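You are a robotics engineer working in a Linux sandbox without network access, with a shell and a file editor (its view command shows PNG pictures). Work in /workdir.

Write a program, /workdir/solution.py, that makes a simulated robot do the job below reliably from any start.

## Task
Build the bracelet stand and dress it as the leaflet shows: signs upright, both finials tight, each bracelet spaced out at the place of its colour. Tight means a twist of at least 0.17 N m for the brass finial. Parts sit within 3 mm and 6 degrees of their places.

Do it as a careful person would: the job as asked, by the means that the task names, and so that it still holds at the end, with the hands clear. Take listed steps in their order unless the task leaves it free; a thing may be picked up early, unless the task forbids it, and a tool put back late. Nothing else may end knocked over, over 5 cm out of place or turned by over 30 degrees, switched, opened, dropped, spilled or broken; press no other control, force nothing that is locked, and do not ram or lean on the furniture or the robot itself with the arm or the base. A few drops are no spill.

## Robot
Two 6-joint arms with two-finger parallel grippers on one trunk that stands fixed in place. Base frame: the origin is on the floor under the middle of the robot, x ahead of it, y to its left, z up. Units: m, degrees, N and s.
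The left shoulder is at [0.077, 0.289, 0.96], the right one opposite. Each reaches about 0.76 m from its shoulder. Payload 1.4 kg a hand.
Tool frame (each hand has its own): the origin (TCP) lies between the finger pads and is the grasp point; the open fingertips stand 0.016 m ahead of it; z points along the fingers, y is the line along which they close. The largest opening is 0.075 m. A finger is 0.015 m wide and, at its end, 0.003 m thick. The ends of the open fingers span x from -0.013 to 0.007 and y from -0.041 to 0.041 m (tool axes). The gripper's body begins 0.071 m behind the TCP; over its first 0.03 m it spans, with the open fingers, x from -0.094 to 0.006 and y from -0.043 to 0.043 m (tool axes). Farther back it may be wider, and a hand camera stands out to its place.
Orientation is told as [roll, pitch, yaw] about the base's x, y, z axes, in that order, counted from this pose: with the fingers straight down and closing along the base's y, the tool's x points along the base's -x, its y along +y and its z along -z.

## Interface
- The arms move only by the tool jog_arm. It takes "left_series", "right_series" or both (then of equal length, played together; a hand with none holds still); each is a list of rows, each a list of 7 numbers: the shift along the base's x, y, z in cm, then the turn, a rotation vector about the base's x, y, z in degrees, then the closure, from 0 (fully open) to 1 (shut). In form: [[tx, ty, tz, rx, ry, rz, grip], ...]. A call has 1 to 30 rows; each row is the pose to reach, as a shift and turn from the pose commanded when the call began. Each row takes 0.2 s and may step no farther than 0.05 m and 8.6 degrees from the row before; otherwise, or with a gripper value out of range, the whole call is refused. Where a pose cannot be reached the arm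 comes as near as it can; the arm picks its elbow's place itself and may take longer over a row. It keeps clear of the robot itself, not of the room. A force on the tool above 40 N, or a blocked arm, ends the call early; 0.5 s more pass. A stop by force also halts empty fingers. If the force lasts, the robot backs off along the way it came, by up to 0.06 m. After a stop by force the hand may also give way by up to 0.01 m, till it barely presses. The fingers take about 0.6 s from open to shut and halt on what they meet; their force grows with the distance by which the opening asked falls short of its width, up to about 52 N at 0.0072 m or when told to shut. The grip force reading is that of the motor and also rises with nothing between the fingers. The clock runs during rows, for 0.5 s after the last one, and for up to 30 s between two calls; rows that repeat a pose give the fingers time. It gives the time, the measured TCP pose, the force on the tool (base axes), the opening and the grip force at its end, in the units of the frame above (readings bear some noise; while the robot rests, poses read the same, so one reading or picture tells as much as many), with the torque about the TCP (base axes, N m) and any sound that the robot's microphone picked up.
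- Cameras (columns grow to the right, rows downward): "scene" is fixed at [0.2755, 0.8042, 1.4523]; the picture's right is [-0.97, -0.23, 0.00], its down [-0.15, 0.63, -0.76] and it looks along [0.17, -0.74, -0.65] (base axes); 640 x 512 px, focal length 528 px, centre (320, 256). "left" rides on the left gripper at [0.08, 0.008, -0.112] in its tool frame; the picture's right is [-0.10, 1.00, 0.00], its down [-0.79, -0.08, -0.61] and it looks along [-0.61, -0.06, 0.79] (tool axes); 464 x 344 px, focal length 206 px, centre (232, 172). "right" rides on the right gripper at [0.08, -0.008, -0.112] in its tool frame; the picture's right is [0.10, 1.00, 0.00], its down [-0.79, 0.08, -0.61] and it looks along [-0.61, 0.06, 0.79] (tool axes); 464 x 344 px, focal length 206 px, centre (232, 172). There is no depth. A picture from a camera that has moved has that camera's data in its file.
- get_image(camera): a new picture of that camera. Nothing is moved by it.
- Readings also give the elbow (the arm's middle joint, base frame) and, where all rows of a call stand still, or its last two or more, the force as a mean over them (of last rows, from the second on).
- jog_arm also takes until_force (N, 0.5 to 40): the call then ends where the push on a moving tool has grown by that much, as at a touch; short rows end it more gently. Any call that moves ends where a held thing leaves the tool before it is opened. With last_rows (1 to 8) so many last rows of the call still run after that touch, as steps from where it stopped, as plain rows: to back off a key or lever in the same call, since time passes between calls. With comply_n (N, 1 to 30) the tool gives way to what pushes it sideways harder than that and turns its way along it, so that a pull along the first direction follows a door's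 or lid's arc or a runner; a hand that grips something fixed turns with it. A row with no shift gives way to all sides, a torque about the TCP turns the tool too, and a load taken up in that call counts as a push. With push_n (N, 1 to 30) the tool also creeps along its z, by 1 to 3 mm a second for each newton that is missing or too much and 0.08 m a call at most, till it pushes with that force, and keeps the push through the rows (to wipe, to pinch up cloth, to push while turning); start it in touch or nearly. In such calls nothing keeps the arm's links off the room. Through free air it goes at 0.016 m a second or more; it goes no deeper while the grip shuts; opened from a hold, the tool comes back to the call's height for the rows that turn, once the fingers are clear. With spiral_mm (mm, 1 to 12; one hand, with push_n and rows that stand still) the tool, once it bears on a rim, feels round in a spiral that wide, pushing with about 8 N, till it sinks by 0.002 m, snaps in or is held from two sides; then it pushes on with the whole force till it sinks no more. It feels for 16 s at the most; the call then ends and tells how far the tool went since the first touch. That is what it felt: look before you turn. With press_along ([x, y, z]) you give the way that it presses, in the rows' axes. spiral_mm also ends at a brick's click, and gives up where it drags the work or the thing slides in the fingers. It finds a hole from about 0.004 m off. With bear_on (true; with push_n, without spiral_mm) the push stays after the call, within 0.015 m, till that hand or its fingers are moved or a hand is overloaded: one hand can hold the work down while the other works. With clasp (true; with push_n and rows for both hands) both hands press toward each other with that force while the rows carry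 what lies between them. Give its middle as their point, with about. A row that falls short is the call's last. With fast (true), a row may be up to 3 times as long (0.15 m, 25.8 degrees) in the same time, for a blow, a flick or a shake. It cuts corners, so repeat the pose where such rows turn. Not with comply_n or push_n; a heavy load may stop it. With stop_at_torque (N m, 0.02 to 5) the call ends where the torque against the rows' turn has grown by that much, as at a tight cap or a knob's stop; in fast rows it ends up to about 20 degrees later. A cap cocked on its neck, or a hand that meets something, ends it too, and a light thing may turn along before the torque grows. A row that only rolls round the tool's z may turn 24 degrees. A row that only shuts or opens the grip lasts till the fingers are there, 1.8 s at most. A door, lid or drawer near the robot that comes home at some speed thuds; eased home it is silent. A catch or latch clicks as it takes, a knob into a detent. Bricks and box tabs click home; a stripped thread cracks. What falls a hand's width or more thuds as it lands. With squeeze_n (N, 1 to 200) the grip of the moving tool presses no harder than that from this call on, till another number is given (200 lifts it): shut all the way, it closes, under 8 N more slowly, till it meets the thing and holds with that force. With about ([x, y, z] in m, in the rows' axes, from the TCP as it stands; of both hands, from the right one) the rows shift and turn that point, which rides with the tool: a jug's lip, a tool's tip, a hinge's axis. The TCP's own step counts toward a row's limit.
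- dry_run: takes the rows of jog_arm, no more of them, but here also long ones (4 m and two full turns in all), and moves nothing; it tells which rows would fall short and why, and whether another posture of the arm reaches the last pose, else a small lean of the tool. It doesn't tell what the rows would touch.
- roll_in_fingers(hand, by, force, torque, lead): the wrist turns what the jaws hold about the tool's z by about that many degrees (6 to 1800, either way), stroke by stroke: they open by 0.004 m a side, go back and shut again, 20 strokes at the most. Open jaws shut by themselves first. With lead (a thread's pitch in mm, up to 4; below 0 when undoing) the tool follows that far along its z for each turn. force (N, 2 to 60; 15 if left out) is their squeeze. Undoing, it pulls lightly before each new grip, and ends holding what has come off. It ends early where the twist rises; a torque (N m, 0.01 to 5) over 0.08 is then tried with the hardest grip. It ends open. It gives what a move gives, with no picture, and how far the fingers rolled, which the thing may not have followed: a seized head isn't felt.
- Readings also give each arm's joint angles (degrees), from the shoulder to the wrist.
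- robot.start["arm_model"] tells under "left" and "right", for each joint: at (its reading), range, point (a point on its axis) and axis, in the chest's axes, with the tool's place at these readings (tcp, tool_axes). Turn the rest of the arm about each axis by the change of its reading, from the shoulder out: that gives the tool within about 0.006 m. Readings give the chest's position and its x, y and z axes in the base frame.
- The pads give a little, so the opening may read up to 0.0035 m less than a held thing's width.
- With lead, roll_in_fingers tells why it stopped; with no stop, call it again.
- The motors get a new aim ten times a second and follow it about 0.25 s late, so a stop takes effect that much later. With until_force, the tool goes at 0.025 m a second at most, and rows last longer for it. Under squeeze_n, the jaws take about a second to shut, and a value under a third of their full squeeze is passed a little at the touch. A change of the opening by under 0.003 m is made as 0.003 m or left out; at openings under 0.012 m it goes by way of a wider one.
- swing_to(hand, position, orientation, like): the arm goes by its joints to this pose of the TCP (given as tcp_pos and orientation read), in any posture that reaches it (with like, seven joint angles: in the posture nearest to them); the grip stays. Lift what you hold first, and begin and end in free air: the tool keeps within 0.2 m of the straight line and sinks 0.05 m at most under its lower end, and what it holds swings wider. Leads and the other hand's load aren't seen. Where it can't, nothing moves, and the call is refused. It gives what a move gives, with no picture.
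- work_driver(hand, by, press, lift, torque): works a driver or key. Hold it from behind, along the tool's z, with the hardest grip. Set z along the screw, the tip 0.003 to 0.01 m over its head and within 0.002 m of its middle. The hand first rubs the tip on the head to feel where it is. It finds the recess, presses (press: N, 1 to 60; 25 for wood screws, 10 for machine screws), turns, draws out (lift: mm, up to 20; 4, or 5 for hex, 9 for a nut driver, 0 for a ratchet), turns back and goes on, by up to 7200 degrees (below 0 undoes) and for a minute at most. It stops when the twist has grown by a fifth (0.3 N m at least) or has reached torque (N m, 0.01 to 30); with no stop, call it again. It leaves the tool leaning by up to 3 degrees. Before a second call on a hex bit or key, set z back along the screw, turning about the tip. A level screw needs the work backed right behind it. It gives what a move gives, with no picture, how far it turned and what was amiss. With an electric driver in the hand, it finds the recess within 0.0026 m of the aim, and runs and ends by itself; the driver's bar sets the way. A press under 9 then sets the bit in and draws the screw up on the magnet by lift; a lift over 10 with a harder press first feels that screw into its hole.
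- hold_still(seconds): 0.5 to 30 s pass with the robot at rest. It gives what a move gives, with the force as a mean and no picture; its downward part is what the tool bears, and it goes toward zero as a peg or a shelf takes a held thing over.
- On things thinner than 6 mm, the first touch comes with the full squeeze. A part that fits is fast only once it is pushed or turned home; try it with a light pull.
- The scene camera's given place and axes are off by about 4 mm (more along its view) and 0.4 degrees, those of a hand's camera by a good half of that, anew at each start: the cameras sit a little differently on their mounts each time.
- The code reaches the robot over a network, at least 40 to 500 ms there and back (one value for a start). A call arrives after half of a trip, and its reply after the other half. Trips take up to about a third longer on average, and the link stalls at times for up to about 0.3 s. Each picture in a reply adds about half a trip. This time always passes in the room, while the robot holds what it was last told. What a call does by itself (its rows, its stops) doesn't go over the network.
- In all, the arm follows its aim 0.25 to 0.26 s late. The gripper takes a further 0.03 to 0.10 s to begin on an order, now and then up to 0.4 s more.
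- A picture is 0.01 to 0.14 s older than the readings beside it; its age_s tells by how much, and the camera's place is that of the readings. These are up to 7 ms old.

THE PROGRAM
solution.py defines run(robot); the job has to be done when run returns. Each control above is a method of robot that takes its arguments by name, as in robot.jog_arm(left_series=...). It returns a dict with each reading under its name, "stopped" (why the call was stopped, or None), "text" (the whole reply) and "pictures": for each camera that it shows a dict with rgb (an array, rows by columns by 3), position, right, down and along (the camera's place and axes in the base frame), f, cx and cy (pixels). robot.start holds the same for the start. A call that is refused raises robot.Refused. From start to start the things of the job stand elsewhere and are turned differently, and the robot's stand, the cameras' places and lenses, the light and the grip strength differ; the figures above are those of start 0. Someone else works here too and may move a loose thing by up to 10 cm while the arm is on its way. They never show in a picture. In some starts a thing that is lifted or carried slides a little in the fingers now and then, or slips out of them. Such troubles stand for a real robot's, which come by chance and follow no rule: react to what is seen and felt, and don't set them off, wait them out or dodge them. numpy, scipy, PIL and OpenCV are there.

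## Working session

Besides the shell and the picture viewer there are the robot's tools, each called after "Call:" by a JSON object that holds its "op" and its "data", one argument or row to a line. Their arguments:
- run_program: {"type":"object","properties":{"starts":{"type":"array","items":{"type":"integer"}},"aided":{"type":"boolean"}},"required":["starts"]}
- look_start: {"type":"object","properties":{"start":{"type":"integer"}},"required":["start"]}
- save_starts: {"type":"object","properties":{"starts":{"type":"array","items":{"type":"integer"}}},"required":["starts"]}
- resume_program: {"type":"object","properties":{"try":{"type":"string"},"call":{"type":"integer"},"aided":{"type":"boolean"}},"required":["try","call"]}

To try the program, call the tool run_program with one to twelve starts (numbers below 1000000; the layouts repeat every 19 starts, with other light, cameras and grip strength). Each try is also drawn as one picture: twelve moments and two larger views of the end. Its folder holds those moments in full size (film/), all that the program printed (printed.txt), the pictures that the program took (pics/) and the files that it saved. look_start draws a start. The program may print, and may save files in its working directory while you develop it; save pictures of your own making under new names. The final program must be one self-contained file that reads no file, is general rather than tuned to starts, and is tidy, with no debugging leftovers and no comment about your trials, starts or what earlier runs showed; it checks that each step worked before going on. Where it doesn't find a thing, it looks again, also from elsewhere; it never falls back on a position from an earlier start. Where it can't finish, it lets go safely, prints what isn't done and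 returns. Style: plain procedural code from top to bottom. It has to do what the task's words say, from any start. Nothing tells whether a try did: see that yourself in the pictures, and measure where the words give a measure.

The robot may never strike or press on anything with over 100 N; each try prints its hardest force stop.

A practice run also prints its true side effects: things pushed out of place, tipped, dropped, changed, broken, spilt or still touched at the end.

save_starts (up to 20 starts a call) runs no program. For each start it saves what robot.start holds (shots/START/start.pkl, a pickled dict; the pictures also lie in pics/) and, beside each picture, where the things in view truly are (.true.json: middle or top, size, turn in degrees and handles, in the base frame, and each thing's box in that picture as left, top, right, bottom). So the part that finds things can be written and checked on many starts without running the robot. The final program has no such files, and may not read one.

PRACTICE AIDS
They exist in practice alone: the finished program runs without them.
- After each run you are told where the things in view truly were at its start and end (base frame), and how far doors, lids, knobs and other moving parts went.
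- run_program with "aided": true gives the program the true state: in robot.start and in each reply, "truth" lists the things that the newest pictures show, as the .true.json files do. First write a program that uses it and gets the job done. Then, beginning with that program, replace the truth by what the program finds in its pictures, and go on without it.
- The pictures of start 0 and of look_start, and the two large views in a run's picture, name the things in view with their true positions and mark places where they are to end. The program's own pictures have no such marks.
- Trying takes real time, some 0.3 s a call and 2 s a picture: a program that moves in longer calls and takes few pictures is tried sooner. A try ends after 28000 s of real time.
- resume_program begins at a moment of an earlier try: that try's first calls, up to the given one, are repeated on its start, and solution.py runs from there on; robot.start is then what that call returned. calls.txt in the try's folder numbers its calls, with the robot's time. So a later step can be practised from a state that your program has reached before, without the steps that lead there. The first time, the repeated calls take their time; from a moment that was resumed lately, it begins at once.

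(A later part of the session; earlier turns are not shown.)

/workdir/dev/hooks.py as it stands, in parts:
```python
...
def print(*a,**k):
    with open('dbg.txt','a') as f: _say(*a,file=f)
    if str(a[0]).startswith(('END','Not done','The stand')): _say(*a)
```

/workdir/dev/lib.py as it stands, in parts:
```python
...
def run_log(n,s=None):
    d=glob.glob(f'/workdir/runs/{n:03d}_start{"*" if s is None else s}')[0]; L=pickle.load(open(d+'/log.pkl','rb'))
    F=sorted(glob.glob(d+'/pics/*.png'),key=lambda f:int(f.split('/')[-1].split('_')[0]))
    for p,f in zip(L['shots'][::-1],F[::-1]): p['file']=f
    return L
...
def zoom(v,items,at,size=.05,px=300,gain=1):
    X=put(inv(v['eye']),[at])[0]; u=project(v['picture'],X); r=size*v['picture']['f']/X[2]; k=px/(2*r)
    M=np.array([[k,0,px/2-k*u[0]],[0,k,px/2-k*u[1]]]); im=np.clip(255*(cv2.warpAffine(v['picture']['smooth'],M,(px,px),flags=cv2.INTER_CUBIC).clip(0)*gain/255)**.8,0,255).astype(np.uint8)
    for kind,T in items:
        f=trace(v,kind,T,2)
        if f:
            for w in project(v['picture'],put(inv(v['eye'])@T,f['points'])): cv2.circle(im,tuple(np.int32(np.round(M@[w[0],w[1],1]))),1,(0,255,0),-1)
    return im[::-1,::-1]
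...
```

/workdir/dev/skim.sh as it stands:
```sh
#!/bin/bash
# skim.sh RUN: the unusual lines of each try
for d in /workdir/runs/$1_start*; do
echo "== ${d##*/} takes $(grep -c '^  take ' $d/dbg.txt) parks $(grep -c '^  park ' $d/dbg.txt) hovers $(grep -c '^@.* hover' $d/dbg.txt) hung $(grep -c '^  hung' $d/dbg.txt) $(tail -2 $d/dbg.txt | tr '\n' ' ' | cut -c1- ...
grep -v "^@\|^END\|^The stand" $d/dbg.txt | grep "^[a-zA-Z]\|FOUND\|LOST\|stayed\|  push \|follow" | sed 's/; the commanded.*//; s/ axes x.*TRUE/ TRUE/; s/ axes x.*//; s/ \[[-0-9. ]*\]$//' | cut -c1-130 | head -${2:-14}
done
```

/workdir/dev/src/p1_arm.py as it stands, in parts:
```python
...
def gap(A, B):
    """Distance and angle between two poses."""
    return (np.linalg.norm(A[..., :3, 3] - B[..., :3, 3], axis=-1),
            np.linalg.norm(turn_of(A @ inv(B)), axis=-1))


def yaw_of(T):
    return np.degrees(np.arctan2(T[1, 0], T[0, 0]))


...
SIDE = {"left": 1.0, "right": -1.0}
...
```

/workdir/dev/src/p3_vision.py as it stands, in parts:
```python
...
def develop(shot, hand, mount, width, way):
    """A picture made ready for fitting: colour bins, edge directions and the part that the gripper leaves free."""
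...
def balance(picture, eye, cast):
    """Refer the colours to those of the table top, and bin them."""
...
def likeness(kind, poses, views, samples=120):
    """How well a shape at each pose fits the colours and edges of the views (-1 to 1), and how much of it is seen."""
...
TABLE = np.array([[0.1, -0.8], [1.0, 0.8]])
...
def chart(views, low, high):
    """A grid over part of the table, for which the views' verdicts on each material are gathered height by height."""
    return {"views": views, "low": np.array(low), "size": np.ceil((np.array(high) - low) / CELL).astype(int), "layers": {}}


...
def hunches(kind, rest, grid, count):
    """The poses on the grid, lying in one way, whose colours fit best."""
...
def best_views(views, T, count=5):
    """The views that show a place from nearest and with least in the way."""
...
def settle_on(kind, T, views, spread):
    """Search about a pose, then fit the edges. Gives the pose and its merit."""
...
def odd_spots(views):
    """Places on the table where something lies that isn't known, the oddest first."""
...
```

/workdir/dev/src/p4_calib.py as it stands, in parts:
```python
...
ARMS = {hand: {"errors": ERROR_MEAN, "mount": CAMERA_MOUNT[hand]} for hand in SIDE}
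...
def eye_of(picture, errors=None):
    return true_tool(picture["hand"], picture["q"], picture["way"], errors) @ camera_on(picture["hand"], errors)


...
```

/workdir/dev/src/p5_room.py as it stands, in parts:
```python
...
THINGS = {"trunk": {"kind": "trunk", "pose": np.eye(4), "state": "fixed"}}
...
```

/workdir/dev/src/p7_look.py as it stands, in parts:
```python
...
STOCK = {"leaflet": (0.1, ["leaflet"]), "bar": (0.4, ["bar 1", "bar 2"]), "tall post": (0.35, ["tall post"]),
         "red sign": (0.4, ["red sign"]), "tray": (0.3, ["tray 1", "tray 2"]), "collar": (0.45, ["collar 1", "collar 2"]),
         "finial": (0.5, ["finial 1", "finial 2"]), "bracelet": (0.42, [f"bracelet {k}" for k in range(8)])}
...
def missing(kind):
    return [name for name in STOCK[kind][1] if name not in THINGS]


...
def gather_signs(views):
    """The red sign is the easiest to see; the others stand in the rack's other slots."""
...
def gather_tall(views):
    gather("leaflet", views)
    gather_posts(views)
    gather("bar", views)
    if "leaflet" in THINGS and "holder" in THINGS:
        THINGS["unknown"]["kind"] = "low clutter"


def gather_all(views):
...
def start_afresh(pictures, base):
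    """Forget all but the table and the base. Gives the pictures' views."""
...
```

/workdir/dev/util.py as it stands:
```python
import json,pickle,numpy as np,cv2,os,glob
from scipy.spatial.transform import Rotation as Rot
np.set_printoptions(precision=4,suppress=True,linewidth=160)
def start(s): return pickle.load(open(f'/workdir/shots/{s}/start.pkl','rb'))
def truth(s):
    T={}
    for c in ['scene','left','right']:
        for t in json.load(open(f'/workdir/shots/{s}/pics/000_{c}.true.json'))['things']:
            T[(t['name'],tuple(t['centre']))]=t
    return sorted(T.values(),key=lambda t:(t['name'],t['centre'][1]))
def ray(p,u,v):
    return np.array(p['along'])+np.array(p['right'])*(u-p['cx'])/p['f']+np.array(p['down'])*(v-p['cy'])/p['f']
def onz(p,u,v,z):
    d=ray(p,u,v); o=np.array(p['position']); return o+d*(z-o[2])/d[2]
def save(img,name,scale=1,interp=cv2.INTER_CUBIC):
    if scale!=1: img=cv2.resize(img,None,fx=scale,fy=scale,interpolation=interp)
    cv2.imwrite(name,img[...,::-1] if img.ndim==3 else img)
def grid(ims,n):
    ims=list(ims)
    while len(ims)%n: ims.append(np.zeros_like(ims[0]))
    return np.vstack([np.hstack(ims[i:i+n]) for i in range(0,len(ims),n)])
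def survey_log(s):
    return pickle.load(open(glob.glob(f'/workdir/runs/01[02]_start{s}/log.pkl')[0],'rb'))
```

Call:
{"op": "run_program", "data": {
  "starts": [114,115,116,117,118,119,120]
}}

```text
start 114: the program ran to its end; ended at 3517 s after 1366 calls; force stops 0; side effects: none; picture: runs/065_start114/film.png
truly, at the start (base frame, m): weighted stand base middle [0.494, -0.024, 0.754], turned -90.0 degrees; short oak post middle [0.605, 0.15, 0.809], turned -90.0 degrees; square brass collar middle [0.349, 0.079, 0.744], turned -104.0 degrees; velvet bar middle [0.489, 0.331, 0.763], turned 101.0 degrees; tall oak post middle [0.605, 0.21, 0.852], turned -90.0 degrees; square brass collar middle [0.734, 0.279, 0.744], turned -11.0 degrees; velvet bar middle [0.502, -0.278, 0.763], turned 101.0 degrees; sign plate middle [0.61, -0.295, 0.773], turned -90.0 degrees; sign plate middle [0.65, -0.295, 0.773], turned -90.0 degrees; sign plate middle [0.57, -0.295, 0.773], turned -90.0 degrees; wide laced bracelet middle [0.398, -0.386, 0.778], turned -87.0 degrees; wide laced bracelet middle [0.307, 0.161, 0.75], turned 171.0 degrees; wide laced bracelet middle [0.385, 0.274, 0.778], turned -90.0 degrees; wide laced bracelet middle [0.377, -0.189, 0.75], turned -69.0 degrees; wide laced bracelet middle [0.385, 0.226, 0.778], turned -90.0 degrees; wide laced bracelet middle [0.375, 0.412, 0.75], turned 70.0 degrees
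truly, at the end (base frame, m): weighted stand base middle [0.407, 0.018, 0.754], turned -92.0 degrees; square brass collar middle [0.377, 0.019, 0.772], turned 178.0 degrees; velvet bar middle [0.376, 0.019, 0.84], turned 88.0 degrees; tall oak post middle [0.473, 0.016, 0.852], turned -92.0 degrees; square brass collar middle [0.473, 0.015, 0.772], turned -92.0 degrees; velvet bar middle [0.473, 0.016, 0.925], turned -90.0 degrees; sign plate middle [0.323, 0.084, 0.773], turned -91.0 degrees; sign plate middle [0.321, 0.02, 0.773], turned -92.0 degrees; sign plate middle [0.318, -0.044, 0.773], turned -92.0 degrees; wide laced bracelet middle [0.38, 0.108, 0.833], turned 88.0 degrees; wide laced bracelet middle [0.379, 0.065, 0.833], turned 88.0 degrees; wide laced bracelet middle [0.374, -0.026, 0.833], turned -92.0 degrees; wide laced bracelet middle [0.371, -0.071, 0.833], turned -92.0 degrees; wide laced bracelet middle [0.473, 0.105, 0.918], turned 90.0 degrees; wide laced bracelet middle [0.474, 0.06, 0.918], turned 90.0 degrees; wide laced bracelet middle [0.472, -0.03, 0.918], turned -89.0 degrees
The stand is built and dressed.
END calls 1366 cpu 207

start 115: the program ran to its end; ended at 3260 s after 1171 calls; force stops 0; side effects: none; picture: runs/065_start115/film.png
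truly, at the start (base frame, m): weighted stand base middle [0.469, -0.025, 0.754], turned 80.0 degrees; short oak post middle [0.505, 0.2, 0.809], turned -90.0 degrees; square brass collar middle [0.582, 0.15, 0.744], turned 129.0 degrees; velvet bar middle [0.401, 0.306, 0.763], turned -90.0 degrees; tall oak post middle [0.505, 0.26, 0.852], turned -90.0 degrees; square brass collar middle [0.563, 0.307, 0.744], turned 179.0 degrees; velvet bar middle [0.39, -0.308, 0.763], turned -90.0 degrees; sign plate middle [0.51, -0.245, 0.773], turned -90.0 degrees; sign plate middle [0.55, -0.245, 0.773], turned -90.0 degrees; sign plate middle [0.47, -0.245, 0.773], turned -90.0 degrees; wide laced bracelet middle [0.276, -0.363, 0.778], turned -103.0 degrees; wide laced bracelet middle [0.251, 0.143, 0.75], turned 166.0 degrees; wide laced bracelet middle [0.297, 0.334, 0.778], turned -87.0 degrees; wide laced bracelet middle [0.285, -0.052, 0.75], turned -156.0 degrees; wide laced bracelet middle [0.299, 0.286, 0.778], turned -87.0 degrees; wide laced bracelet middle [0.264, 0.472, 0.75], turned 96.0 degrees
truly, at the end (base frame, m): weighted stand base middle [0.365, 0.0, 0.754], turned -88.0 degrees; square brass collar middle [0.335, -0.002, 0.772], turned 91.0 degrees; velvet bar middle [0.335, -0.002, 0.84], turned 92.0 degrees; tall oak post middle [0.431, 0.002, 0.852], turned -87.0 degrees; square brass collar middle [0.431, 0.002, 0.772], turned 92.0 degrees; velvet bar middle [0.431, 0.003, 0.925], turned 93.0 degrees; sign plate middle [0.277, 0.061, 0.773], turned -88.0 degrees; sign plate middle [0.279, -0.004, 0.773], turned -88.0 degrees; sign plate middle [0.282, -0.067, 0.773], turned -87.0 degrees; wide laced bracelet middle [0.332, 0.088, 0.833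], turned 92.0 degrees; wide laced bracelet middle [0.333, 0.043, 0.833], turned 93.0 degrees; wide laced bracelet middle [0.336, -0.045, 0.833], turned 92.0 degrees; wide laced bracelet middle [0.337, -0.091, 0.833], turned -88.0 degrees; wide laced bracelet middle [0.427, 0.092, 0.918], turned -87.0 degrees; wide laced bracelet middle [0.429, 0.048, 0.918], turned 93.0 degrees; wide laced bracelet middle [0.433, -0.043, 0.918], turned -90.0 degrees
The stand is built and dressed.
END calls 1171 cpu 264

start 116: the program ran to its end; ended at 2487 s after 992 calls; force stops 0; side effects: none; picture: runs/065_start116/film.png
truly, at the start (base frame, m): weighted stand base middle [0.457, -0.031, 0.754], turned 83.0 degrees; short oak post middle [0.505, 0.2, 0.809], turned -90.0 degrees; square brass collar middle [0.694, 0.235, 0.744], turned -108.0 degrees; velvet bar middle [0.627, 0.359, 0.763], turned -171.0 degrees; tall oak post middle [0.505, 0.26, 0.852], turned -90.0 degrees; square brass collar middle [0.547, 0.467, 0.744], turned -67.0 degrees; velvet bar middle [0.402, -0.306, 0.763], turned -90.0 degrees; sign plate middle [0.51, -0.245, 0.773], turned -90.0 degrees; sign plate middle [0.55, -0.245, 0.773], turned -90.0 degrees; sign plate middle [0.47, -0.245, 0.773], turned -90.0 degrees; wide laced bracelet middle [0.346, -0.324, 0.772], turned -1.0 degrees; wide laced bracelet middle [0.337, 0.153, 0.75], turned -175.0 degrees; wide laced bracelet middle [0.377, 0.34, 0.778], turned -86.0 degrees; wide laced bracelet middle [0.26, -0.148, 0.75], turned 33.0 degrees; wide laced bracelet middle [0.242, 0.155, 0.75], turned 82.0 degrees; wide laced bracelet middle [0.24, 0.404, 0.75], turned 161.0 degrees
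truly, at the end (base frame, m): weighted stand base middle [0.375, 0.001, 0.754], turned -90.0 degrees; square brass collar middle [0.345, 0.001, 0.772], turned 180.0 degrees; velvet bar middle [0.344, 0.001, 0.84], turned 90.0 degrees; velvet bar middle [0.441, 0.002, 0.925], turned 89.0 degrees; sign plate middle [0.288, 0.065, 0.773], turned -90.0 degrees; sign plate middle [0.289, 0.0, 0.773], turned -89.0 degrees; sign plate middle [0.29, -0.064, 0.773], turned -90.0 degrees; wide laced bracelet middle [0.343, 0.092, 0.833], turned 90.0 degrees; wide laced bracelet middle [0.344, 0.048, 0.833], turned 90.0 degrees; wide laced bracelet middle [0.344, -0.042, 0.833], turned 90.0 degrees; wide laced bracelet middle [0.345, -0.09, 0.833], turned -90.0 degrees; wide laced bracelet middle [0.443, 0.092, 0.918], turned 90.0 degrees; wide laced bracelet middle [0.443, 0.047, 0.918], turned 89.0 degrees; wide laced bracelet middle [0.44, -0.042, 0.918], turned 89.0 degrees; wide laced bracelet middle [0.439, -0.087, 0.918], turned 89.0 degrees; brass finial middle [0.441, 0.002, 0.958], turned -72.0 degrees
The stand is built and dressed.
END calls 992 cpu 157

start 117: the program ran to its end; ended at 3225 s after 1092 calls; force stops 0; side effects: none; picture: runs/065_start117/film.png
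truly, at the start (base frame, m): weighted stand base middle [0.553, 0.125, 0.754], turned 0.0 degrees; short oak post middle [0.605, 0.35, 0.809], turned -90.0 degrees; square brass collar middle [0.724, 0.613, 0.744], turned 103.0 degrees; velvet bar middle [0.424, 0.28, 0.763], turned 0.0 degrees; tall oak post middle [0.605, 0.41, 0.852], turned -90.0 degrees; square brass collar middle [0.652, 0.275, 0.744], turned 32.0 degrees; velvet bar middle [0.492, -0.127, 0.763], turned -91.0 degrees; sign plate middle [0.61, -0.095, 0.773], turned -90.0 degrees; sign plate middle [0.65, -0.095, 0.773], turned -90.0 degrees; sign plate middle [0.57, -0.095, 0.773], turned -90.0 degrees; wide laced bracelet middle [0.385, -0.174, 0.778], turned -90.0 degrees; wide laced bracelet middle [0.362, 0.362, 0.778], turned -92.0 degrees; wide laced bracelet middle [0.537, 0.439, 0.772], turned 26.0 degrees; wide laced bracelet middle [0.355, 0.064, 0.75], turned 12.0 degrees; wide laced bracelet middle [0.363, 0.409, 0.778], turned -92.0 degrees; wide laced bracelet middle [0.438, 0.598, 0.75], turned 164.0 degrees
truly, at the end (base frame, m): weighted stand base middle [0.407, 0.062, 0.754], turned -89.0 degrees; square brass collar middle [0.377, 0.062, 0.772], turned 0.0 degrees; velvet bar middle [0.377, 0.061, 0.84], turned -90.0 degrees; tall oak post middle [0.473, 0.062, 0.852], turned -90.0 degrees; square brass collar middle [0.473, 0.063, 0.772], turned -90.0 degrees; velvet bar middle [0.474, 0.062, 0.925], turned -90.0 degrees; sign plate middle [0.32, 0.124, 0.773], turned -90.0 degrees; sign plate middle [0.322, 0.06, 0.773], turned -89.0 degrees; sign plate middle [0.322, -0.003, 0.773], turned -89.0 degrees; wide laced bracelet middle [0.378, 0.151, 0.833], turned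 -90.0 degrees; wide laced bracelet middle [0.378, 0.107, 0.833], turned -90.0 degrees; wide laced bracelet middle [0.377, 0.017, 0.833], turned -91.0 degrees; wide laced bracelet middle [0.377, -0.029, 0.833], turned -90.0 degrees; wide laced bracelet middle [0.474, 0.153, 0.918], turned 90.0 degrees; wide laced bracelet middle [0.473, 0.107, 0.918], turned 91.0 degrees; wide laced bracelet middle [0.475, 0.018, 0.918], turned -90.0 degrees
The stand is built and dressed.
END calls 1092 cpu 168

start 118: the program ran to its end; ended at 3152 s after 1063 calls; force stops 0; side effects: none; picture: runs/065_start118/film.png
truly, at the start (base frame, m): weighted stand base middle [0.47, 0.049, 0.754], turned -180.0 degrees; short oak post middle [0.505, 0.25, 0.809], turned -90.0 degrees; square brass collar middle [0.689, 0.288, 0.744], turned 63.0 degrees; velvet bar middle [0.42, 0.368, 0.763], turned -107.0 degrees; tall oak post middle [0.505, 0.31, 0.852], turned -90.0 degrees; square brass collar middle [0.602, 0.448, 0.744], turned 89.0 degrees; velvet bar middle [0.361, -0.432, 0.763], turned -165.0 degrees; sign plate middle [0.51, -0.195, 0.773], turned -90.0 degrees; sign plate middle [0.55, -0.195, 0.773], turned -90.0 degrees; sign plate middle [0.47, -0.195, 0.773], turned -90.0 degrees; wide laced bracelet middle [0.364, -0.248, 0.75], turned 36.0 degrees; wide laced bracelet middle [0.291, 0.091, 0.75], turned -140.0 degrees; wide laced bracelet middle [0.262, 0.41, 0.778], turned -95.0 degrees; wide laced bracelet middle [0.253, -0.088, 0.75], turned -84.0 degrees; wide laced bracelet middle [0.258, 0.362, 0.778], turned -95.0 degrees; wide laced bracelet middle [0.266, 0.458, 0.778], turned -95.0 degrees
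truly, at the end (base frame, m): weighted stand base middle [0.378, 0.012, 0.754], turned -92.0 degrees; velvet bar middle [0.348, 0.014, 0.84], turned 89.0 degrees; tall oak post middle [0.444, 0.01, 0.852], turned -93.0 degrees; square brass collar middle [0.348, 0.013, 0.772], turned -2.0 degrees; velvet bar middle [0.444, 0.01, 0.925], turned -93.0 degrees; sign plate middle [0.29, -0.049, 0.773], turned -91.0 degrees; wide laced bracelet middle [0.346, -0.077, 0.833], turned -91.0 degrees; wide laced bracelet middle [0.45, 0.101, 0.918], turned 88.0 degrees; wide laced bracelet middle [0.447, 0.053, 0.918], turned 89.0 degrees; wide laced bracelet middle [0.442, -0.035, 0.918], turned -93.0 degrees; wide laced bracelet middle [0.44, -0.081, 0.918], turned -92.0 degrees; brass finial middle [0.444, 0.01, 0.958], turned 148.0 degrees; bangle tray middle [0.26, 0.386, 0.748], turned -95.0 degrees; bangle tray middle [0.285, -0.25, 0.748], turned -90.0 degrees
The stand is built and dressed.
END calls 1063 cpu 166

start 119: the program ran to its end; ended at 2811 s after 1142 calls; force stops 0; side effects: none; picture: runs/065_start119/film.png
truly, at the start (base frame, m): weighted stand base middle [0.41, 0.049, 0.754], turned 122.0 degrees; short oak post middle [0.505, 0.25, 0.809], turned -90.0 degrees; square brass collar middle [0.649, 0.455, 0.744], turned -122.0 degrees; velvet bar middle [0.367, 0.341, 0.763], turned -87.0 degrees; tall oak post middle [0.505, 0.31, 0.852], turned -90.0 degrees; square brass collar middle [0.435, 0.439, 0.744], turned -6.0 degrees; velvet bar middle [0.399, -0.253, 0.763], turned -88.0 degrees; sign plate middle [0.51, -0.195, 0.773], turned -90.0 degrees; sign plate middle [0.55, -0.195, 0.773], turned -90.0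 degrees; sign plate middle [0.47, -0.195, 0.773], turned -90.0 degrees; wide laced bracelet middle [0.291, -0.278, 0.778], turned -90.0 degrees; wide laced bracelet middle [0.258, 0.242, 0.778], turned -88.0 degrees; wide laced bracelet middle [0.254, 0.338, 0.778], turned -88.0 degrees; wide laced bracelet middle [0.291, -0.182, 0.778], turned -90.0 degrees; wide laced bracelet middle [0.256, 0.29, 0.778], turned -88.0 degrees; wide laced bracelet middle [0.307, 0.541, 0.75], turned -140.0 degrees
truly, at the end (base frame, m): weighted stand base middle [0.371, 0.007, 0.754], turned -90.0 degrees; short oak post middle [0.341, 0.006, 0.809], turned -89.0 degrees; square brass collar middle [0.437, 0.006, 0.772], turned 180.0 degrees; velvet bar middle [0.438, 0.006, 0.925], turned 90.0 degrees; tall oak post middle [0.437, 0.007, 0.852], turned -90.0 degrees; square brass collar middle [0.341, 0.006, 0.772], turned -89.0 degrees; velvet bar middle [0.341, 0.006, 0.84], turned -91.0 degrees; sign plate middle [0.285, 0.006, 0.773], turned -90.0 degrees; sign plate middle [0.285, -0.058, 0.773], turned -90.0 degrees; wide laced bracelet middle [0.343, 0.096, 0.833], turned -91.0 degrees; wide laced bracelet middle [0.342, 0.052, 0.833], turned -91.0 degrees; wide laced bracelet middle [0.339, -0.039, 0.833], turned 89.0 degrees; wide laced bracelet middle [0.339, -0.082, 0.833], turned -91.0 degrees; wide laced bracelet middle [0.437, 0.096, 0.918], turned -90.0 degrees; wide laced bracelet middle [0.437, 0.05, 0.918], turned 90.0 degrees; wide laced bracelet middle [0.438, -0.039, 0.918], turned -92.0 degrees
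The stand is built and dressed.
END calls 1142 cpu 186

start 120: the program ran to its end; ended at 3167 s after 1252 calls; force stops 0; side effects: none; picture: runs/065_start120/film.png
truly, at the start (base frame, m): weighted stand base middle [0.547, 0.094, 0.754], turned 177.0 degrees; short oak post middle [0.555, 0.3, 0.809], turned -90.0 degrees; square brass collar middle [0.493, 0.637, 0.744], turned -112.0 degrees; velvet bar middle [0.471, 0.376, 0.763], turned 94.0 degrees; tall oak post middle [0.555, 0.36, 0.852], turned -90.0 degrees; square brass collar middle [0.651, 0.461, 0.744], turned 35.0 degrees; velvet bar middle [0.445, -0.198, 0.763], turned -93.0 degrees; sign plate middle [0.56, -0.145, 0.773], turned -90.0 degrees; sign plate middle [0.6, -0.145, 0.773], turned -90.0 degrees; sign plate middle [0.52, -0.145, 0.773], turned -90.0 degrees; wide laced bracelet middle [0.358, -0.207, 0.778], turned -85.0 degrees; wide laced bracelet middle [0.341, 0.193, 0.778], turned -92.0 degrees; wide laced bracelet middle [0.345, 0.289, 0.778], turned -92.0 degrees; wide laced bracelet middle [0.329, 0.04, 0.75], turned -153.0 degrees; wide laced bracelet middle [0.343, 0.241, 0.778], turned -92.0 degrees; wide laced bracelet middle [0.36, 0.464, 0.75], turned -140.0 degrees
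truly, at the end (base frame, m): weighted stand base middle [0.363, 0.038, 0.754], turned -91.0 degrees; velvet bar middle [0.332, 0.039, 0.84], turned -89.0 degrees; square brass collar middle [0.333, 0.038, 0.772], turned -91.0 degrees; velvet bar middle [0.429, 0.037, 0.925], turned -91.0 degrees; sign plate middle [0.277, 0.102, 0.773], turned -91.0 degrees; sign plate middle [0.277, 0.038, 0.773], turned -91.0 degrees; sign plate middle [0.276, -0.025, 0.773], turned -90.0 degrees; wide laced bracelet middle [0.33, 0.127, 0.833], turned -88.0 degrees; wide laced bracelet middle [0.333, 0.084, 0.833], turned -89.0 degrees; wide laced bracelet middle [0.333, -0.007, 0.833], turned -89.0 degrees; wide laced bracelet middle [0.333, -0.051, 0.833], turned -90.0 degrees; wide laced bracelet middle [0.433, 0.127, 0.918], turned 89.0 degrees; wide laced bracelet middle [0.429, 0.083, 0.918], turned 90.0 degrees; bangle tray middle [0.344, 0.265, 0.748], turned -92.0 degrees
The stand is built and dressed.
END calls 1252 cpu 190
```

```bash
cd /workdir/dev; ./skim.sh 065 | cut -c1-200 | head -90; ls ../runs/065_start114 | head -20; head -c 1500 ../runs/065_start114/printed.txt
```

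```text
== 065_start114 takes 31 parks 4 hovers 25 hung 41 The stand is built and dressed. END calls 1366 cpu 207 
yellow bracelet: the base isn't where it was
  FOUND base upright
== 065_start115 takes 26 parks 3 hovers 20 hung 20 The stand is built and dressed. END calls 1171 cpu 264 
  follow bracelet lying [0.297 0.378 0.750] 3
  follow bracelet upright [0.184 0.564 0.778] 3
  follow bracelet upright [0.212 0.153 0.771] 3
  follow None None [0.204 0.064 0.760] 3
  follow None None [0.204 0.212 0.760] 3
  follow None None [0.204 0.116 0.760] 3
  follow bracelet lying [0.308 0.331 0.750] 3
  follow bracelet lying [0.233 0.144 0.750] 3
  follow bracelet lying [0.283 -0.382 0.750] 3
  follow None None [0.272 0.520 0.760] 3
  follow None None [0.228 0.020 0.760] 3
  follow None None [0.340 0.596 0.760] 3
  follow bracelet upright [0.524 0.657 0.778] 3
  follow bracelet lying [0.505 0.676 0.750] 3
== 065_start116 takes 23 parks 1 hovers 19 hung 27 The stand is built and dressed. END calls 992 cpu 157 
base: its wall isn't between the fingers
  stayed base [-0.2 -0.6 -0.3 0.1 -0.3 -0.0] 0.7466
== 065_start117 takes 27 parks 3 hovers 19 hung 28 The stand is built and dressed. END calls 1092 cpu 168 
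  stayed collar 1 [-0.2 -0.9 0.0 0.0 0.0 0.1] -0.2271
  FOUND collar 1 upright
  push collar 2 left [0.728 0.610] [-0.113 0.065 0.000]
  FOUND collar 2 upright
== 065_start118 takes 27 parks 3 hovers 21 hung 32 The stand is built and dressed. END calls 1063 cpu 166 
== 065_start119 takes 28 parks 2 hovers 24 hung 30 The stand is built and dressed. END calls 1142 cpu 186 
finial: the right arm was stopped: stopped in row 21 (right hand): the held thing left the tool
  LOST finial 2
  FOUND finial 2 leaning
== 065_start120 takes 31 parks 5 hovers 23 hung 31 The stand is built and dressed. END calls 1252 cpu 190 
calls.txt
dbg.txt
film
film.png
log.pkl
pics
printed.txt
solution.py
The stand is built and dressed.
END calls 1366 cpu 207
```

```bash
cd /workdir/dev; sed -n 1,40p ../runs/065_start115/dbg.txt | cut -c1-200; ls *.py *.sh | tr '\n' ' '; cat replay2.py
```

```text
  follow bracelet lying [0.297 0.378 0.750] 3
  follow bracelet upright [0.184 0.564 0.778] 3
  follow bracelet upright [0.212 0.153 0.771] 3
  follow None None [0.204 0.064 0.760] 3
  follow None None [0.204 0.212 0.760] 3
  follow None None [0.204 0.116 0.760] 3
  follow bracelet lying [0.308 0.331 0.750] 3
  follow bracelet lying [0.233 0.144 0.750] 3
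  follow bracelet lying [0.283 -0.382 0.750] 3
  follow None None [0.272 0.520 0.760] 3
  follow None None [0.228 0.020 0.760] 3
  follow None None [0.340 0.596 0.760] 3
  follow bracelet upright [0.524 0.657 0.778] 3
  follow bracelet lying [0.505 0.676 0.750] 3
  follow bracelet lying [0.311 0.243 0.750] 3
  follow None None [0.572 0.300 0.760] 3
  follow None None [0.248 0.092 0.760] 3
  follow None None [0.232 0.492 0.760] 3
@ 0 step black sign call 265 shot 116 cpu 162
@ 1 face call 265 shot 116 cpu 162
  slide [0.5 -0.0 169.9] [0.370 0.000 0.000] {'purple bracelet': 68, 'teal bracelet': 2}
  park purple bracelet right 12 lying [0.426 -0.525]
  take purple bracelet ('right', 12) [0.292 -0.053 0.750] tool z [0.000 0.001 -1.000]
  seen [0.4 0.3 -0.0 0.0 -0.0 0.0] 0.5879
  seen [-0.2 0.4 -0.2 0.0 -0.0 -0.1] 0.6254
  at [-0.1 0.2 -0.9 -0.2 0.3 -0.1]
  width 0.066 0.065
  hold [0.0 0.0 0.0 0.0 0.0 0.0] 0.6489 0.6489 0.066
  hold [0.0 0.0 0.0 0.0 0.0 0.0] 0.6475 0.6475 0.066
  down [-0.3 0.9 -0.4 0.2 0.4 -0.2]
  base [-0.0 -1.3 0.0] 0.81
  at [-0.3 -0.0 -1.2 -0.1 0.0 -0.1] right 0.0635 76 93
  width 0.0634 0.0635
  lag [-0.5 -0.6 -0.8 0.0 0.1 0.0]
  lag [3.9 -4.3 -2.0 -0.2 -0.9 0.2]
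  lag [-0.9 -1.4 -1.7 -0.7 -0.7 1.0]
  lag [-1.2 -1.3 -1.7 -0.9 -0.3 0.9]
  lag [-3.1 -1.0 -1.5 -0.7 0.2 1.1]
  lag [-2.5 1.6 -1.4 -0.8 0.1 1.6]
  lag [-2.7 2.1 -1.4 -0.2 0.5 1.8]
an2.py an3.py an4.py an5.py an6.py an7.py build.sh cal1.py cal2.py cal3.py cal4.py cmpw.py colours.py cont.py dbg1.py dbg2.py dbg2b.py dbg3.py dbg4.py dbg5.py dbg6.py dbg7.py dbg8.py det1.py det2.py dims.py dr1.py dr2.py dr3.py dry.py e1.py e2.py e3.py e4.py e4b.py e5.py ed.py ex1.py ex10.py ex11.py ex12.py ex13.py ex14.py ex15.py ex16.py ex17.py ex18.py ex19.py ex2.py ex20.py ex21.py ex4.py ex5.py ex6.py ex7.py ex8.py ex9.py exhead.py exhead2.py exhead3.py fin1.py fin2.py fin3.py fin4.py fin5.py fingers.py fixw.py fr.py fr2.py full.py hold1.py hold2.py hooks.py kin.py lay.py lay2.py leaf.py leaf2.py leaf3.py lib.py look1.py look2.py lookonly.py lookonly2.py mk.py mkworlds.py pl1.py pl10.py pl11.py pl2.py pl3.py pl4.py pl5.py pl6.py pl7.py pl8.py pl9.py rc.py replay.py replay2.py ringdata.py ringev.py ringset.py ringtest.py ringtest2.py ringtest3.py ringtrace.py sh1.py sh2.py sh3.py skim.sh skip.py slip1.py t1.py t2.py t3.py t4.py t5.py t6.py t7.py t8.py t_aside.py t_lr.py t_lr2.py t_lr3.py t_lr4.py t_lr5.py tr.py unused.py util.py v1.py x1.py """replay2.py RUN STARTS : gather_all on the recorded pictures with the run's calibration"""
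exec(open('/workdir/dev/lib.py').read())
Ws=pickle.load(open('worlds.pkl','rb')); _accept=accept
def accept(kind,found,views,extra=0.):
    before=set(THINGS); r=_accept(kind,found,views,extra)
    for n in sorted(set(THINGS)-before):
        if kind!='bracelet': O.append('%s %.2f'%(n[:4],[m for m,_,T in found if T is THINGS[n]['pose']][0]))
    return r
for a in sys.argv[1:]:
    n,s=map(int,a.split(':')); L=run_log(n,s); cnt=min(62,len(L['shots'])); st=L['marks'][0][2] if L['marks'] else None
    for h in SIDE: ARMS[h].update(st['arms'][h] if st else [p for p in L['shots'] if p['cam']==h][-1]['arm'])
    P=[]
    for p in L['shots'][:cnt]:
        p=dict(p,rgb=cv2.imread(p['file'])[...,::-1].copy()); h=p['cam']; P.append(develop(p,h,ARMS[h]['mount'],p['w'],p['way'])); balance(P[-1],eye_of(P[-1]),ARMS[h]['cast'])
    O=[]; t0=time.process_time(); V=start_afresh(P,(st['things'] if st else L['shots'][-1]['things'])['base']['pose']); gather_all(V)
    W=Ws[s%19][2]['things']; D=THINGS['base']['pose']@inv(W['base']['pose']); o=[]
    for n,t in THINGS.items():
        if n in('trunk','base','unknown'): continue
        e,w=min(((np.linalg.norm((t['pose']-D@w['pose'])[:2,3])*1000,w) for w in W.values() if w['kind']==t['kind']),key=lambda e:e[0])
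        per=RESTS[t['kind']][t['rest']][1] if t['kind'] in RESTS else 180
        ang=abs(wrap(yaw_of(t['pose']@inv(D@w['pose'])),per)) if per>1 else 0
        if e>(25 if n=='leaflet' else 4) or ang>5: o.append('%s %.0fmm %.0f°'%(n,e,ang))
    print(a,'%.0fs'%(time.process_time()-t0),' '.join(O),'|',o,[n for k in STOCK for n in missing(k)],flush=True)
    if s<19 and not any(map(missing,STOCK)):
        del THINGS['unknown']; name_bracelets(V); pickle.dump({'things':THINGS,'table':TABLE,'arms':st['arms']},open(f'/tmp/neww{s}.pkl','wb'))
        print('   colours differ:',[n for n in THINGS if 'bracelet' in n and gap(THINGS[n]['pose'],D@W[n]['pose'])[0]>.02])
```

View /workdir/runs/065_start115/film.png

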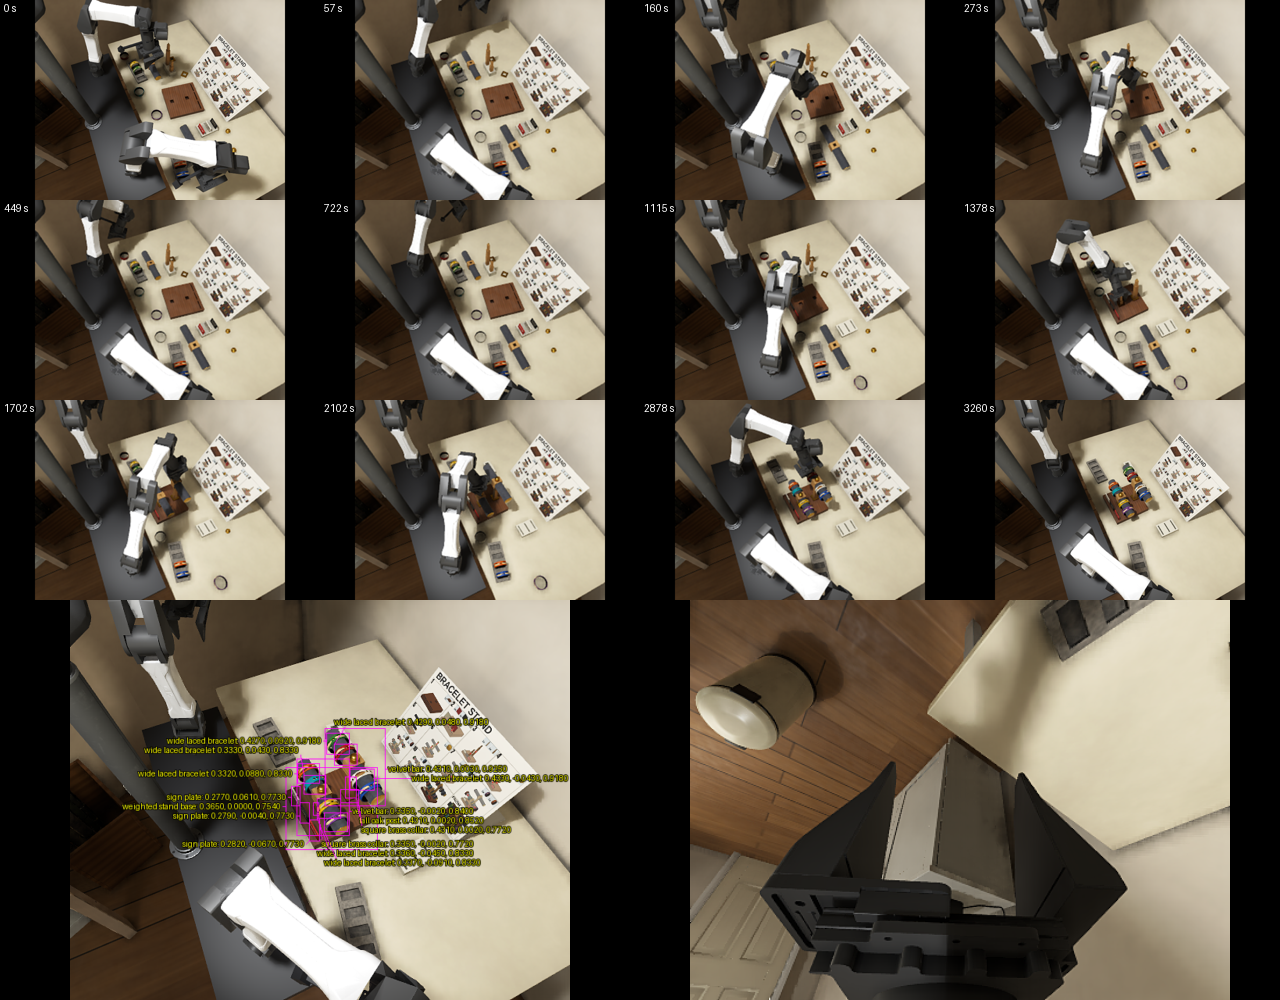

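```bash
cd /workdir/dev; export OMP_NUM_THREADS=1 OPENBLAS_NUM_THREADS=1; cat lib.py; cat > rp3.py <<'EOF'
exec(open('/workdir/dev/lib.py').read())
np.set_printoptions(precision=3,suppress=True,linewidth=200)
n,s=map(int,sys.argv[1].split(':')); L=run_log(n,s); cnt=int(sys.argv[2]); st=L['marks'][0][2]
for h in SIDE: ARMS[h].update(st['arms'][h])
for k,t in st['things'].items():
    if t['kind'] in('bracelet','tray'): print(k,t['rest'],t['pose'][:3,3],round(yaw_of(t['pose'])))
P=[]
for p in L['shots'][:cnt]:
    p=dict(p,rgb=cv2.imread(p['file'])[...,::-1].copy()); h=p['cam']; P.append(develop(p,h,ARMS[h]['mount'],p['w'],p['way'])); balance(P[-1],eye_of(P[-1]),ARMS[h]['cast'])
_accept=accept
def accept(kind,found,views,extra=0.):
    before=set(THINGS); r=_accept(kind,found,views,extra)
    if kind in('bracelet','tray'):
        print(kind,extra)
        for m,rest,T in sorted(found,key=lambda e:-e[0])[:12]: print('    %.2f'%m,rest,T[:3,3],round(yaw_of(T)),'*' if any(THINGS[k]['pose'] is T for k in THINGS) else '')
    return r
V=start_afresh(P,st['things']['base']['pose']); gather_all(V); print([n for k in STOCK for n in missing(k)])
EOF
python rp3.py 65:115 62
```

```text
import sys,time; sys.path.insert(0,'/workdir/dev')
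from util import *
for _f in sorted(glob.glob('/workdir/dev/src/p*.py')): exec(compile(open(_f).read(),_f,'exec'))
bare=view_of
def overlay(view,items,k=2,mask=False):
    pic=view['picture']; im=cv2.resize(np.clip(pic['smooth'],0,255).astype(np.uint8),None,fx=k,fy=k,interpolation=cv2.INTER_CUBIC)
    if mask: im[cv2.resize(pic['free'].astype(np.uint8),None,fx=k,fy=k,interpolation=cv2.INTER_NEAREST)==0,0]+=60
    for kind,T in items:
        f=trace(view,kind,T,2)
        if f:
            for u in project(pic,put(inv(view['eye'])@T,f['points'])): cv2.circle(im,tuple(np.int32((u+.5)*k)),max(1,k//3),(0,255,0),-1)
    return im[::-1,::-1]
def true_things(s):
    out=[]
    for t in truth(s):
        n=t['name']; c=np.array(t['centre']); y=t['yaw']
        if 'base' in n: out.append(('base',pose(rot([0,0,y+90]),[c[0],c[1],.768])))
        elif 'post' in n: out.append((n.split()[0]+' post',pose(rot([0,0,y+90]),[c[0],c[1],.746])))
        elif 'collar' in n: out.append(('collar',pose(rot([0,0,y]),c)))
        elif 'velvet' in n: out.append(('bar',pose(rot([0,0,y]),c)))
        elif 'bracelet' in n: out.append(('bracelet',pose(rot([0,0,y])@rot([0,t['tilt'],0]),c)))
    S=sorted([t['centre'] for t in truth(s) if 'sign' in t['name']])
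    if len(S)==3: out+=[(k+' sign',pose(p=c)) for k,c in zip(('red','cream','black'),S)]
    return out
def oldcam(h,p,q,way,tau,mount):
    T=forward(h,q+p[:6]+p[17:23]*way+p[23:29]*tau+p[29:35]*np.tanh(tau/.1)); sh=pose(p=shoulder(h))
    return sh@pose(rot([p[9],p[10],0]),p[6:9]/1000)@inv(sh)@T@pose(rot(p[11:14]),p[14:17]/1000)@mount
def true_views(s):
    CAL=pickle.load(open('/tmp/cal.pkl','rb')); OUT=pickle.load(open('/tmp/sight.pkl','rb')); L,M=survey_log(s); V=[]
    for h in SIDE:
        o=OUT[s,h]; W=[]
        for x in o['S']:
            p=L[x['i']]; pic=develop(p,h,o['mount'],p['w'],p['way']); W.append(bare(pic,oldcam(h,CAL[s,h],x['q'],x['way'],x['tau'],o['mount'])))
        t=np.vstack([table_pixels(v['picture'],v['eye']) for v in W]); t=t[t[:,2]>np.percentile(t[:,2],45)]; cast=np.median(t,0)
        for v in W: balance(v['picture'],v['eye'],cast)
        V+=W
    return V
def more_things(s):
    T=true_things(s); d=dict(T)
    T.append(('holder',pose(p=np.r_[(d['short post'][:2,3]+d['tall post'][:2,3])/2,.753]))); T.append(('rack',pose(p=np.r_[d["cream sign"][:2,3],.752])))
    return T
def crop(v,items,at,size=.09,k=6):
    X=put(inv(v['eye']),[at])[0]; u=project(v['picture'],X); r=int(size*206/X[2]); 
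    if not in_sight(v['picture'],X,u)[0]: return None
    im=overlay(v,items,k)[::-1,::-1]; return cv2.resize(cv2.getRectSubPix(np.ascontiguousarray(im),(2*r*k,2*r*k),tuple((u+.5)*k)),(460,460),interpolation=cv2.INTER_AREA)[::-1,::-1]
def load_survey(s):
    L,M=survey_log(s); P=[]
    for h in SIDE:
        fit_mount(h,[develop(p,h,CAMERA_MOUNT[h],p['w'],p['way']) for p in L if p['cam']==h and p['w']>.07])
        P+=[develop(p,h,ARMS[h]['mount'],p['w'],p['way']) for p in L if p['cam']==h]
    return P
def cal_views(s):
    """views by the program's own calibration, and the pose that takes truth into that frame"""
    P=load_survey(s)
    if not os.path.exists(f'/tmp/c{s}.pkl'):
        B=calibrate(P); pickle.dump((B,{h:dict(ARMS[h]) for h in SIDE}),open(f'/tmp/c{s}.pkl','wb'))
    B,A=pickle.load(open(f'/tmp/c{s}.pkl','rb'))
    for h in SIDE: ARMS[h].update(A[h]); fit_cast(h,[p for p in P if p['hand']==h])
    return [view_of(p,eye_of(p),[('trunk',np.eye(4))]) for p in P],B,B@inv(dict(true_things(s))['base'])
LAST=[]
def dbg(*a): LAST[:]=a
def run_log(n,s=None):
    d=glob.glob(f'/workdir/runs/{n:03d}_start{"*" if s is None else s}')[0]; L=pickle.load(open(d+'/log.pkl','rb'))
    F=sorted(glob.glob(d+'/pics/*.png'),key=lambda f:int(f.split('/')[-1].split('_')[0]))
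    for p,f in zip(L['shots'][::-1],F[::-1]): p['file']=f
    return L
def shot_view(p,cov=()):
    if 'rgb' not in p: p['rgb']=cv2.imread(p['file'])[...,::-1].copy()
    h=p['cam']; ARMS[h].update(p['arm']); pic=develop(p,h,ARMS[h]['mount'],p['w'],p['way'])
    if 'cast' in ARMS[h]: balance(pic,eye_of(pic),ARMS[h]['cast'])
    return view_of(pic,eye_of(pic),cov)
def zoom(v,items,at,size=.05,px=300,gain=1):
    X=put(inv(v['eye']),[at])[0]; u=project(v['picture'],X); r=size*v['picture']['f']/X[2]; k=px/(2*r)
    M=np.array([[k,0,px/2-k*u[0]],[0,k,px/2-k*u[1]]]); im=np.clip(255*(cv2.warpAffine(v['picture']['smooth'],M,(px,px),flags=cv2.INTER_CUBIC).clip(0)*gain/255)**.8,0,255).astype(np.uint8)
    for kind,T in items:
        f=trace(v,kind,T,2)
        if f:
            for w in project(v['picture'],put(inv(v['eye'])@T,f['points'])): cv2.circle(im,tuple(np.int32(np.round(M@[w[0],w[1],1]))),1,(0,255,0),-1)
    return im[::-1,::-1]
def load_run(n,s,count=None):
    L=run_log(n,s); P=[]
    for h in SIDE: ARMS[h].update([p for p in L['shots'] if p['cam']==h][-1]['arm'])
    for p in L['shots'][:count]:
        p=dict(p,rgb=cv2.imread(p['file'])[...,::-1].copy()); h=p['cam']; P.append(develop(p,h,ARMS[h]['mount'],p['w'],p['way'])); balance(P[-1],eye_of(P[-1]),ARMS[h]['cast'])
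    return L,P
def report(s,things=None,least=0):
    things=things or THINGS; W=things['base']['pose']@inv(dict(true_things(s))['base']); o=''
    for n,t in things.items():
        c=[gap(t['pose'],W@T)[0]*1000 for k,T in more_things(s) if k==t['kind']]
        if n not in('trunk','base','unknown') and (not c or min(c)>least): o+='%s(%d,%d,%d)%s '%(n.replace('bracelet','b'),*t['pose'][:3,3]*1000,'e%.0f'%min(c) if c else '')
    print(s,o)
import copy
def world(s):
    st=copy.deepcopy(pickle.load(open('/workdir/dev/worlds.pkl','rb'))[s][2]); THINGS.clear(); THINGS.update(st['things']); TABLE[:]=st['table']
    for h in SIDE: ARMS[h].clear(); ARMS[h].update(st['arms'][h])
COL={'teal':(0,150,150),'blue':(0,0,255),'purple':(150,0,200),'red':(255,0,0),'orange':(255,140,0),'yellow':(220,200,0),'green':(0,180,0),'white':(150,150,150)}
def draw(k=330,label=''):
    im=np.full((int(.8*k),int(1.4*k),3),255,np.uint8); f=lambda p:(int((.7-p[1])*k),int((.9-p[0])*k))
    cv2.rectangle(im,f(TABLE[0]),f(TABLE[1]),(200,200,200))
    for n,t in THINGS.items():
        for p in put(t['pose'],SHAPES[t['kind']]['edges'][:,:3]): cv2.circle(im,f(p),0,COL.get(n.split()[0],(0,0,0)),-1)
    cv2.putText(im,label,(3,14),0,.5,(0,0,0)); return im
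_world=world
def world(s):
    _world(s)
    for n,t in THINGS.items():
        t['tried']=[]; t['missed']=[]
        if t['kind'] in HANDLING: set_down(t)
def off(A,B): return np.r_[(A-B)[:3,3]*1000,turn_of(A@inv(B))]
tray 1 upright [ 0.286 -0.342  0.747] 77
tray 2 upright [0.306 0.31  0.748] -87
purple bracelet lying [ 0.292 -0.053  0.75 ] 87
red bracelet lying [0.275 0.473 0.75 ] -64
teal bracelet lying [0.257 0.142 0.75 ] -23
blue bracelet upright [ 0.269 -0.412  0.778] 77
orange bracelet upright [ 0.281 -0.365  0.778] 77
yellow bracelet upright [0.304 0.337 0.778] -86
green bracelet upright [0.308 0.285 0.778] -84
white bracelet lying [ 0.256 -0.185  0.75 ] 49
bracelet 0.1
    0.77 lying [ 0.292 -0.053  0.75 ] 87 *
    0.72 lying [0.275 0.473 0.75 ] -64 *
    0.71 lying [0.257 0.142 0.75 ] -23 *
    0.66 upright [ 0.269 -0.412  0.776] 77 *
    0.64 upright [ 0.281 -0.365  0.777] 77 *
    0.54 upright [0.304 0.337 0.775] -86 *
    0.53 upright [0.308 0.285 0.776] -84 *
    0.29 upright [0.209 0.145 0.774] -11 
    0.27 upright [0.428 0.652 0.776] -96 
    0.27 upright [0.526 0.656 0.776] -95 
    0.27 upright [0.22  0.178 0.776] -2 
    0.26 upright [0.54  0.656 0.773] -89 
tray 0.0
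    0.68 upright [ 0.286 -0.342  0.747] 77 *
    0.68 upright [ 0.286 -0.342  0.747] 77 
    0.68 upright [ 0.286 -0.342  0.747] 77 
    0.61 upright [0.306 0.31  0.748] -87 *
    0.60 upright [0.306 0.31  0.747] -87 
bracelet 0.0
    0.13 upright [0.303 0.385 0.775] -88 
    0.12 upright [ 0.279 -0.325  0.775] 82 
    0.07 upright [ 0.301 -0.267  0.776] 79 
    0.03 upright [0.312 0.238 0.777] -90 
bracelet 0.05
    0.54 lying [0.27  0.477 0.75 ] 12 
    0.34 lying [0.871 0.176 0.75 ] -13 
    0.32 lying [0.275 0.464 0.75 ] 35 
    0.32 lying [0.297 0.378 0.75 ] -66 
    0.31 lying [0.27  0.484 0.75 ] -9 
    0.28 lying [0.298 0.381 0.75 ] -62 
    0.27 lying [0.299 0.367 0.766] -59 
    0.26 lying [0.168 0.387 0.75 ] 142 
    0.26 lying [ 0.286 -0.385  0.75 ] -56 
    0.24 lying [0.221 0.091 0.75 ] 115 
    0.24 lying [0.304 0.37  0.766] 14 
    0.24 lying [0.169 0.411 0.75 ] 133 
bracelet 0.05
    0.30 upright [0.184 0.564 0.778] 0 
    0.30 upright [0.212 0.152 0.769] 1 
    0.29 upright [0.212 0.153 0.77 ] 1 
    0.27 upright [0.219 0.141 0.777] 30 
    0.27 upright [0.206 0.172 0.775] 5 
    0.26 upright [0.211 0.098 0.771] 2 
    0.26 upright [0.205 0.08  0.776] 3 
    0.26 upright [0.183 0.509 0.771] -1 
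    0.26 upright [0.224 0.129 0.773] 47 
    0.25 upright [0.206 0.177 0.775] 3 
    0.25 upright [0.222 0.13  0.775] 48 
    0.24 upright [0.211 0.075 0.771] 2 
['bracelet 7']
```

```bash
cd /workdir/dev; export OMP_NUM_THREADS=1 OPENBLAS_NUM_THREADS=1; cat > rp4.py <<'EOF'
exec(open('/workdir/dev/lib.py').read())
np.set_printoptions(precision=3,suppress=True,linewidth=200)
n,s=map(int,sys.argv[1].split(':')); L=run_log(n,s); cnt=int(sys.argv[2]); st=L['marks'][0][2]
for h in SIDE: ARMS[h].update(st['arms'][h])
P=[]
for p in L['shots'][:cnt]:
    p=dict(p,rgb=cv2.imread(p['file'])[...,::-1].copy()); h=p['cam']; P.append(develop(p,h,ARMS[h]['mount'],p['w'],p['way'])); balance(P[-1],eye_of(P[-1]),ARMS[h]['cast'])
V=start_afresh(P,st['things']['base']['pose']); gather_tall(V); gather_signs(V); print(TABLE)
T=st['things']['white bracelet']['pose']
grid=chart(V,TABLE[0]-.05,TABLE[1]); H=hunches('bracelet','lying',grid,2000); d=gap(H,T)[0]; sc=sum(likeness('bracelet',H,V,60))
for i in np.argsort(d)[:5]: print(i,d[i],sc[i],(sc[:200]>sc[i]).sum())
bv=best_views(V,T,8); print(settle_on('bracelet',T,bv[:5],[4,4,0,0,0,8])[1], likeness('bracelet',T[None],V,60), likeness('bracelet',T[None],bv[:5],200))
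print(odd_spots(V)[:12])
ims=[zoom(v,[],T[:3,3],.06,300) for v in bv]
cv2.imwrite('/tmp/o.png',np.vstack([np.hstack(ims[:4]),np.hstack(ims[4:8])])[...,::-1])
EOF
rm -f /tmp/o.png; python rp4.py 65:115 62
```

```text
[[ 0.196 -0.652]
 [ 0.846  0.648]]
237 0.06937306958866181 -0.2583358845896634 191
191 0.07758183498525768 -0.21711899413364688 179
204 0.09354144273402795 -0.24121689203302443 188
155 0.10609015057552068 -0.15256012294104077 168
182 0.11158037658217651 -0.23921012320821147 186
0.6647645082936859 (array([0.339]), array([0.79])) (array([0.389]), array([0.835]))
[array([0.204, 0.064, 0.76 ]), array([0.204, 0.216, 0.76 ]), array([0.204, 0.116, 0.76 ]), array([0.22 , 0.168, 0.76 ]), array([0.596, 0.152, 0.76 ]), array([0.572, 0.3  , 0.76 ]), array([0.228, 0.02 , 0.76 ]), array([0.316, 0.34 , 0.76 ]), array([0.204, 0.54 , 0.76 ]), array([ 0.288, -0.352,  0.76 ]), array([ 0.272, -0.408,  0.76 ]), array([0.248, 0.516, 0.76 ])]
```

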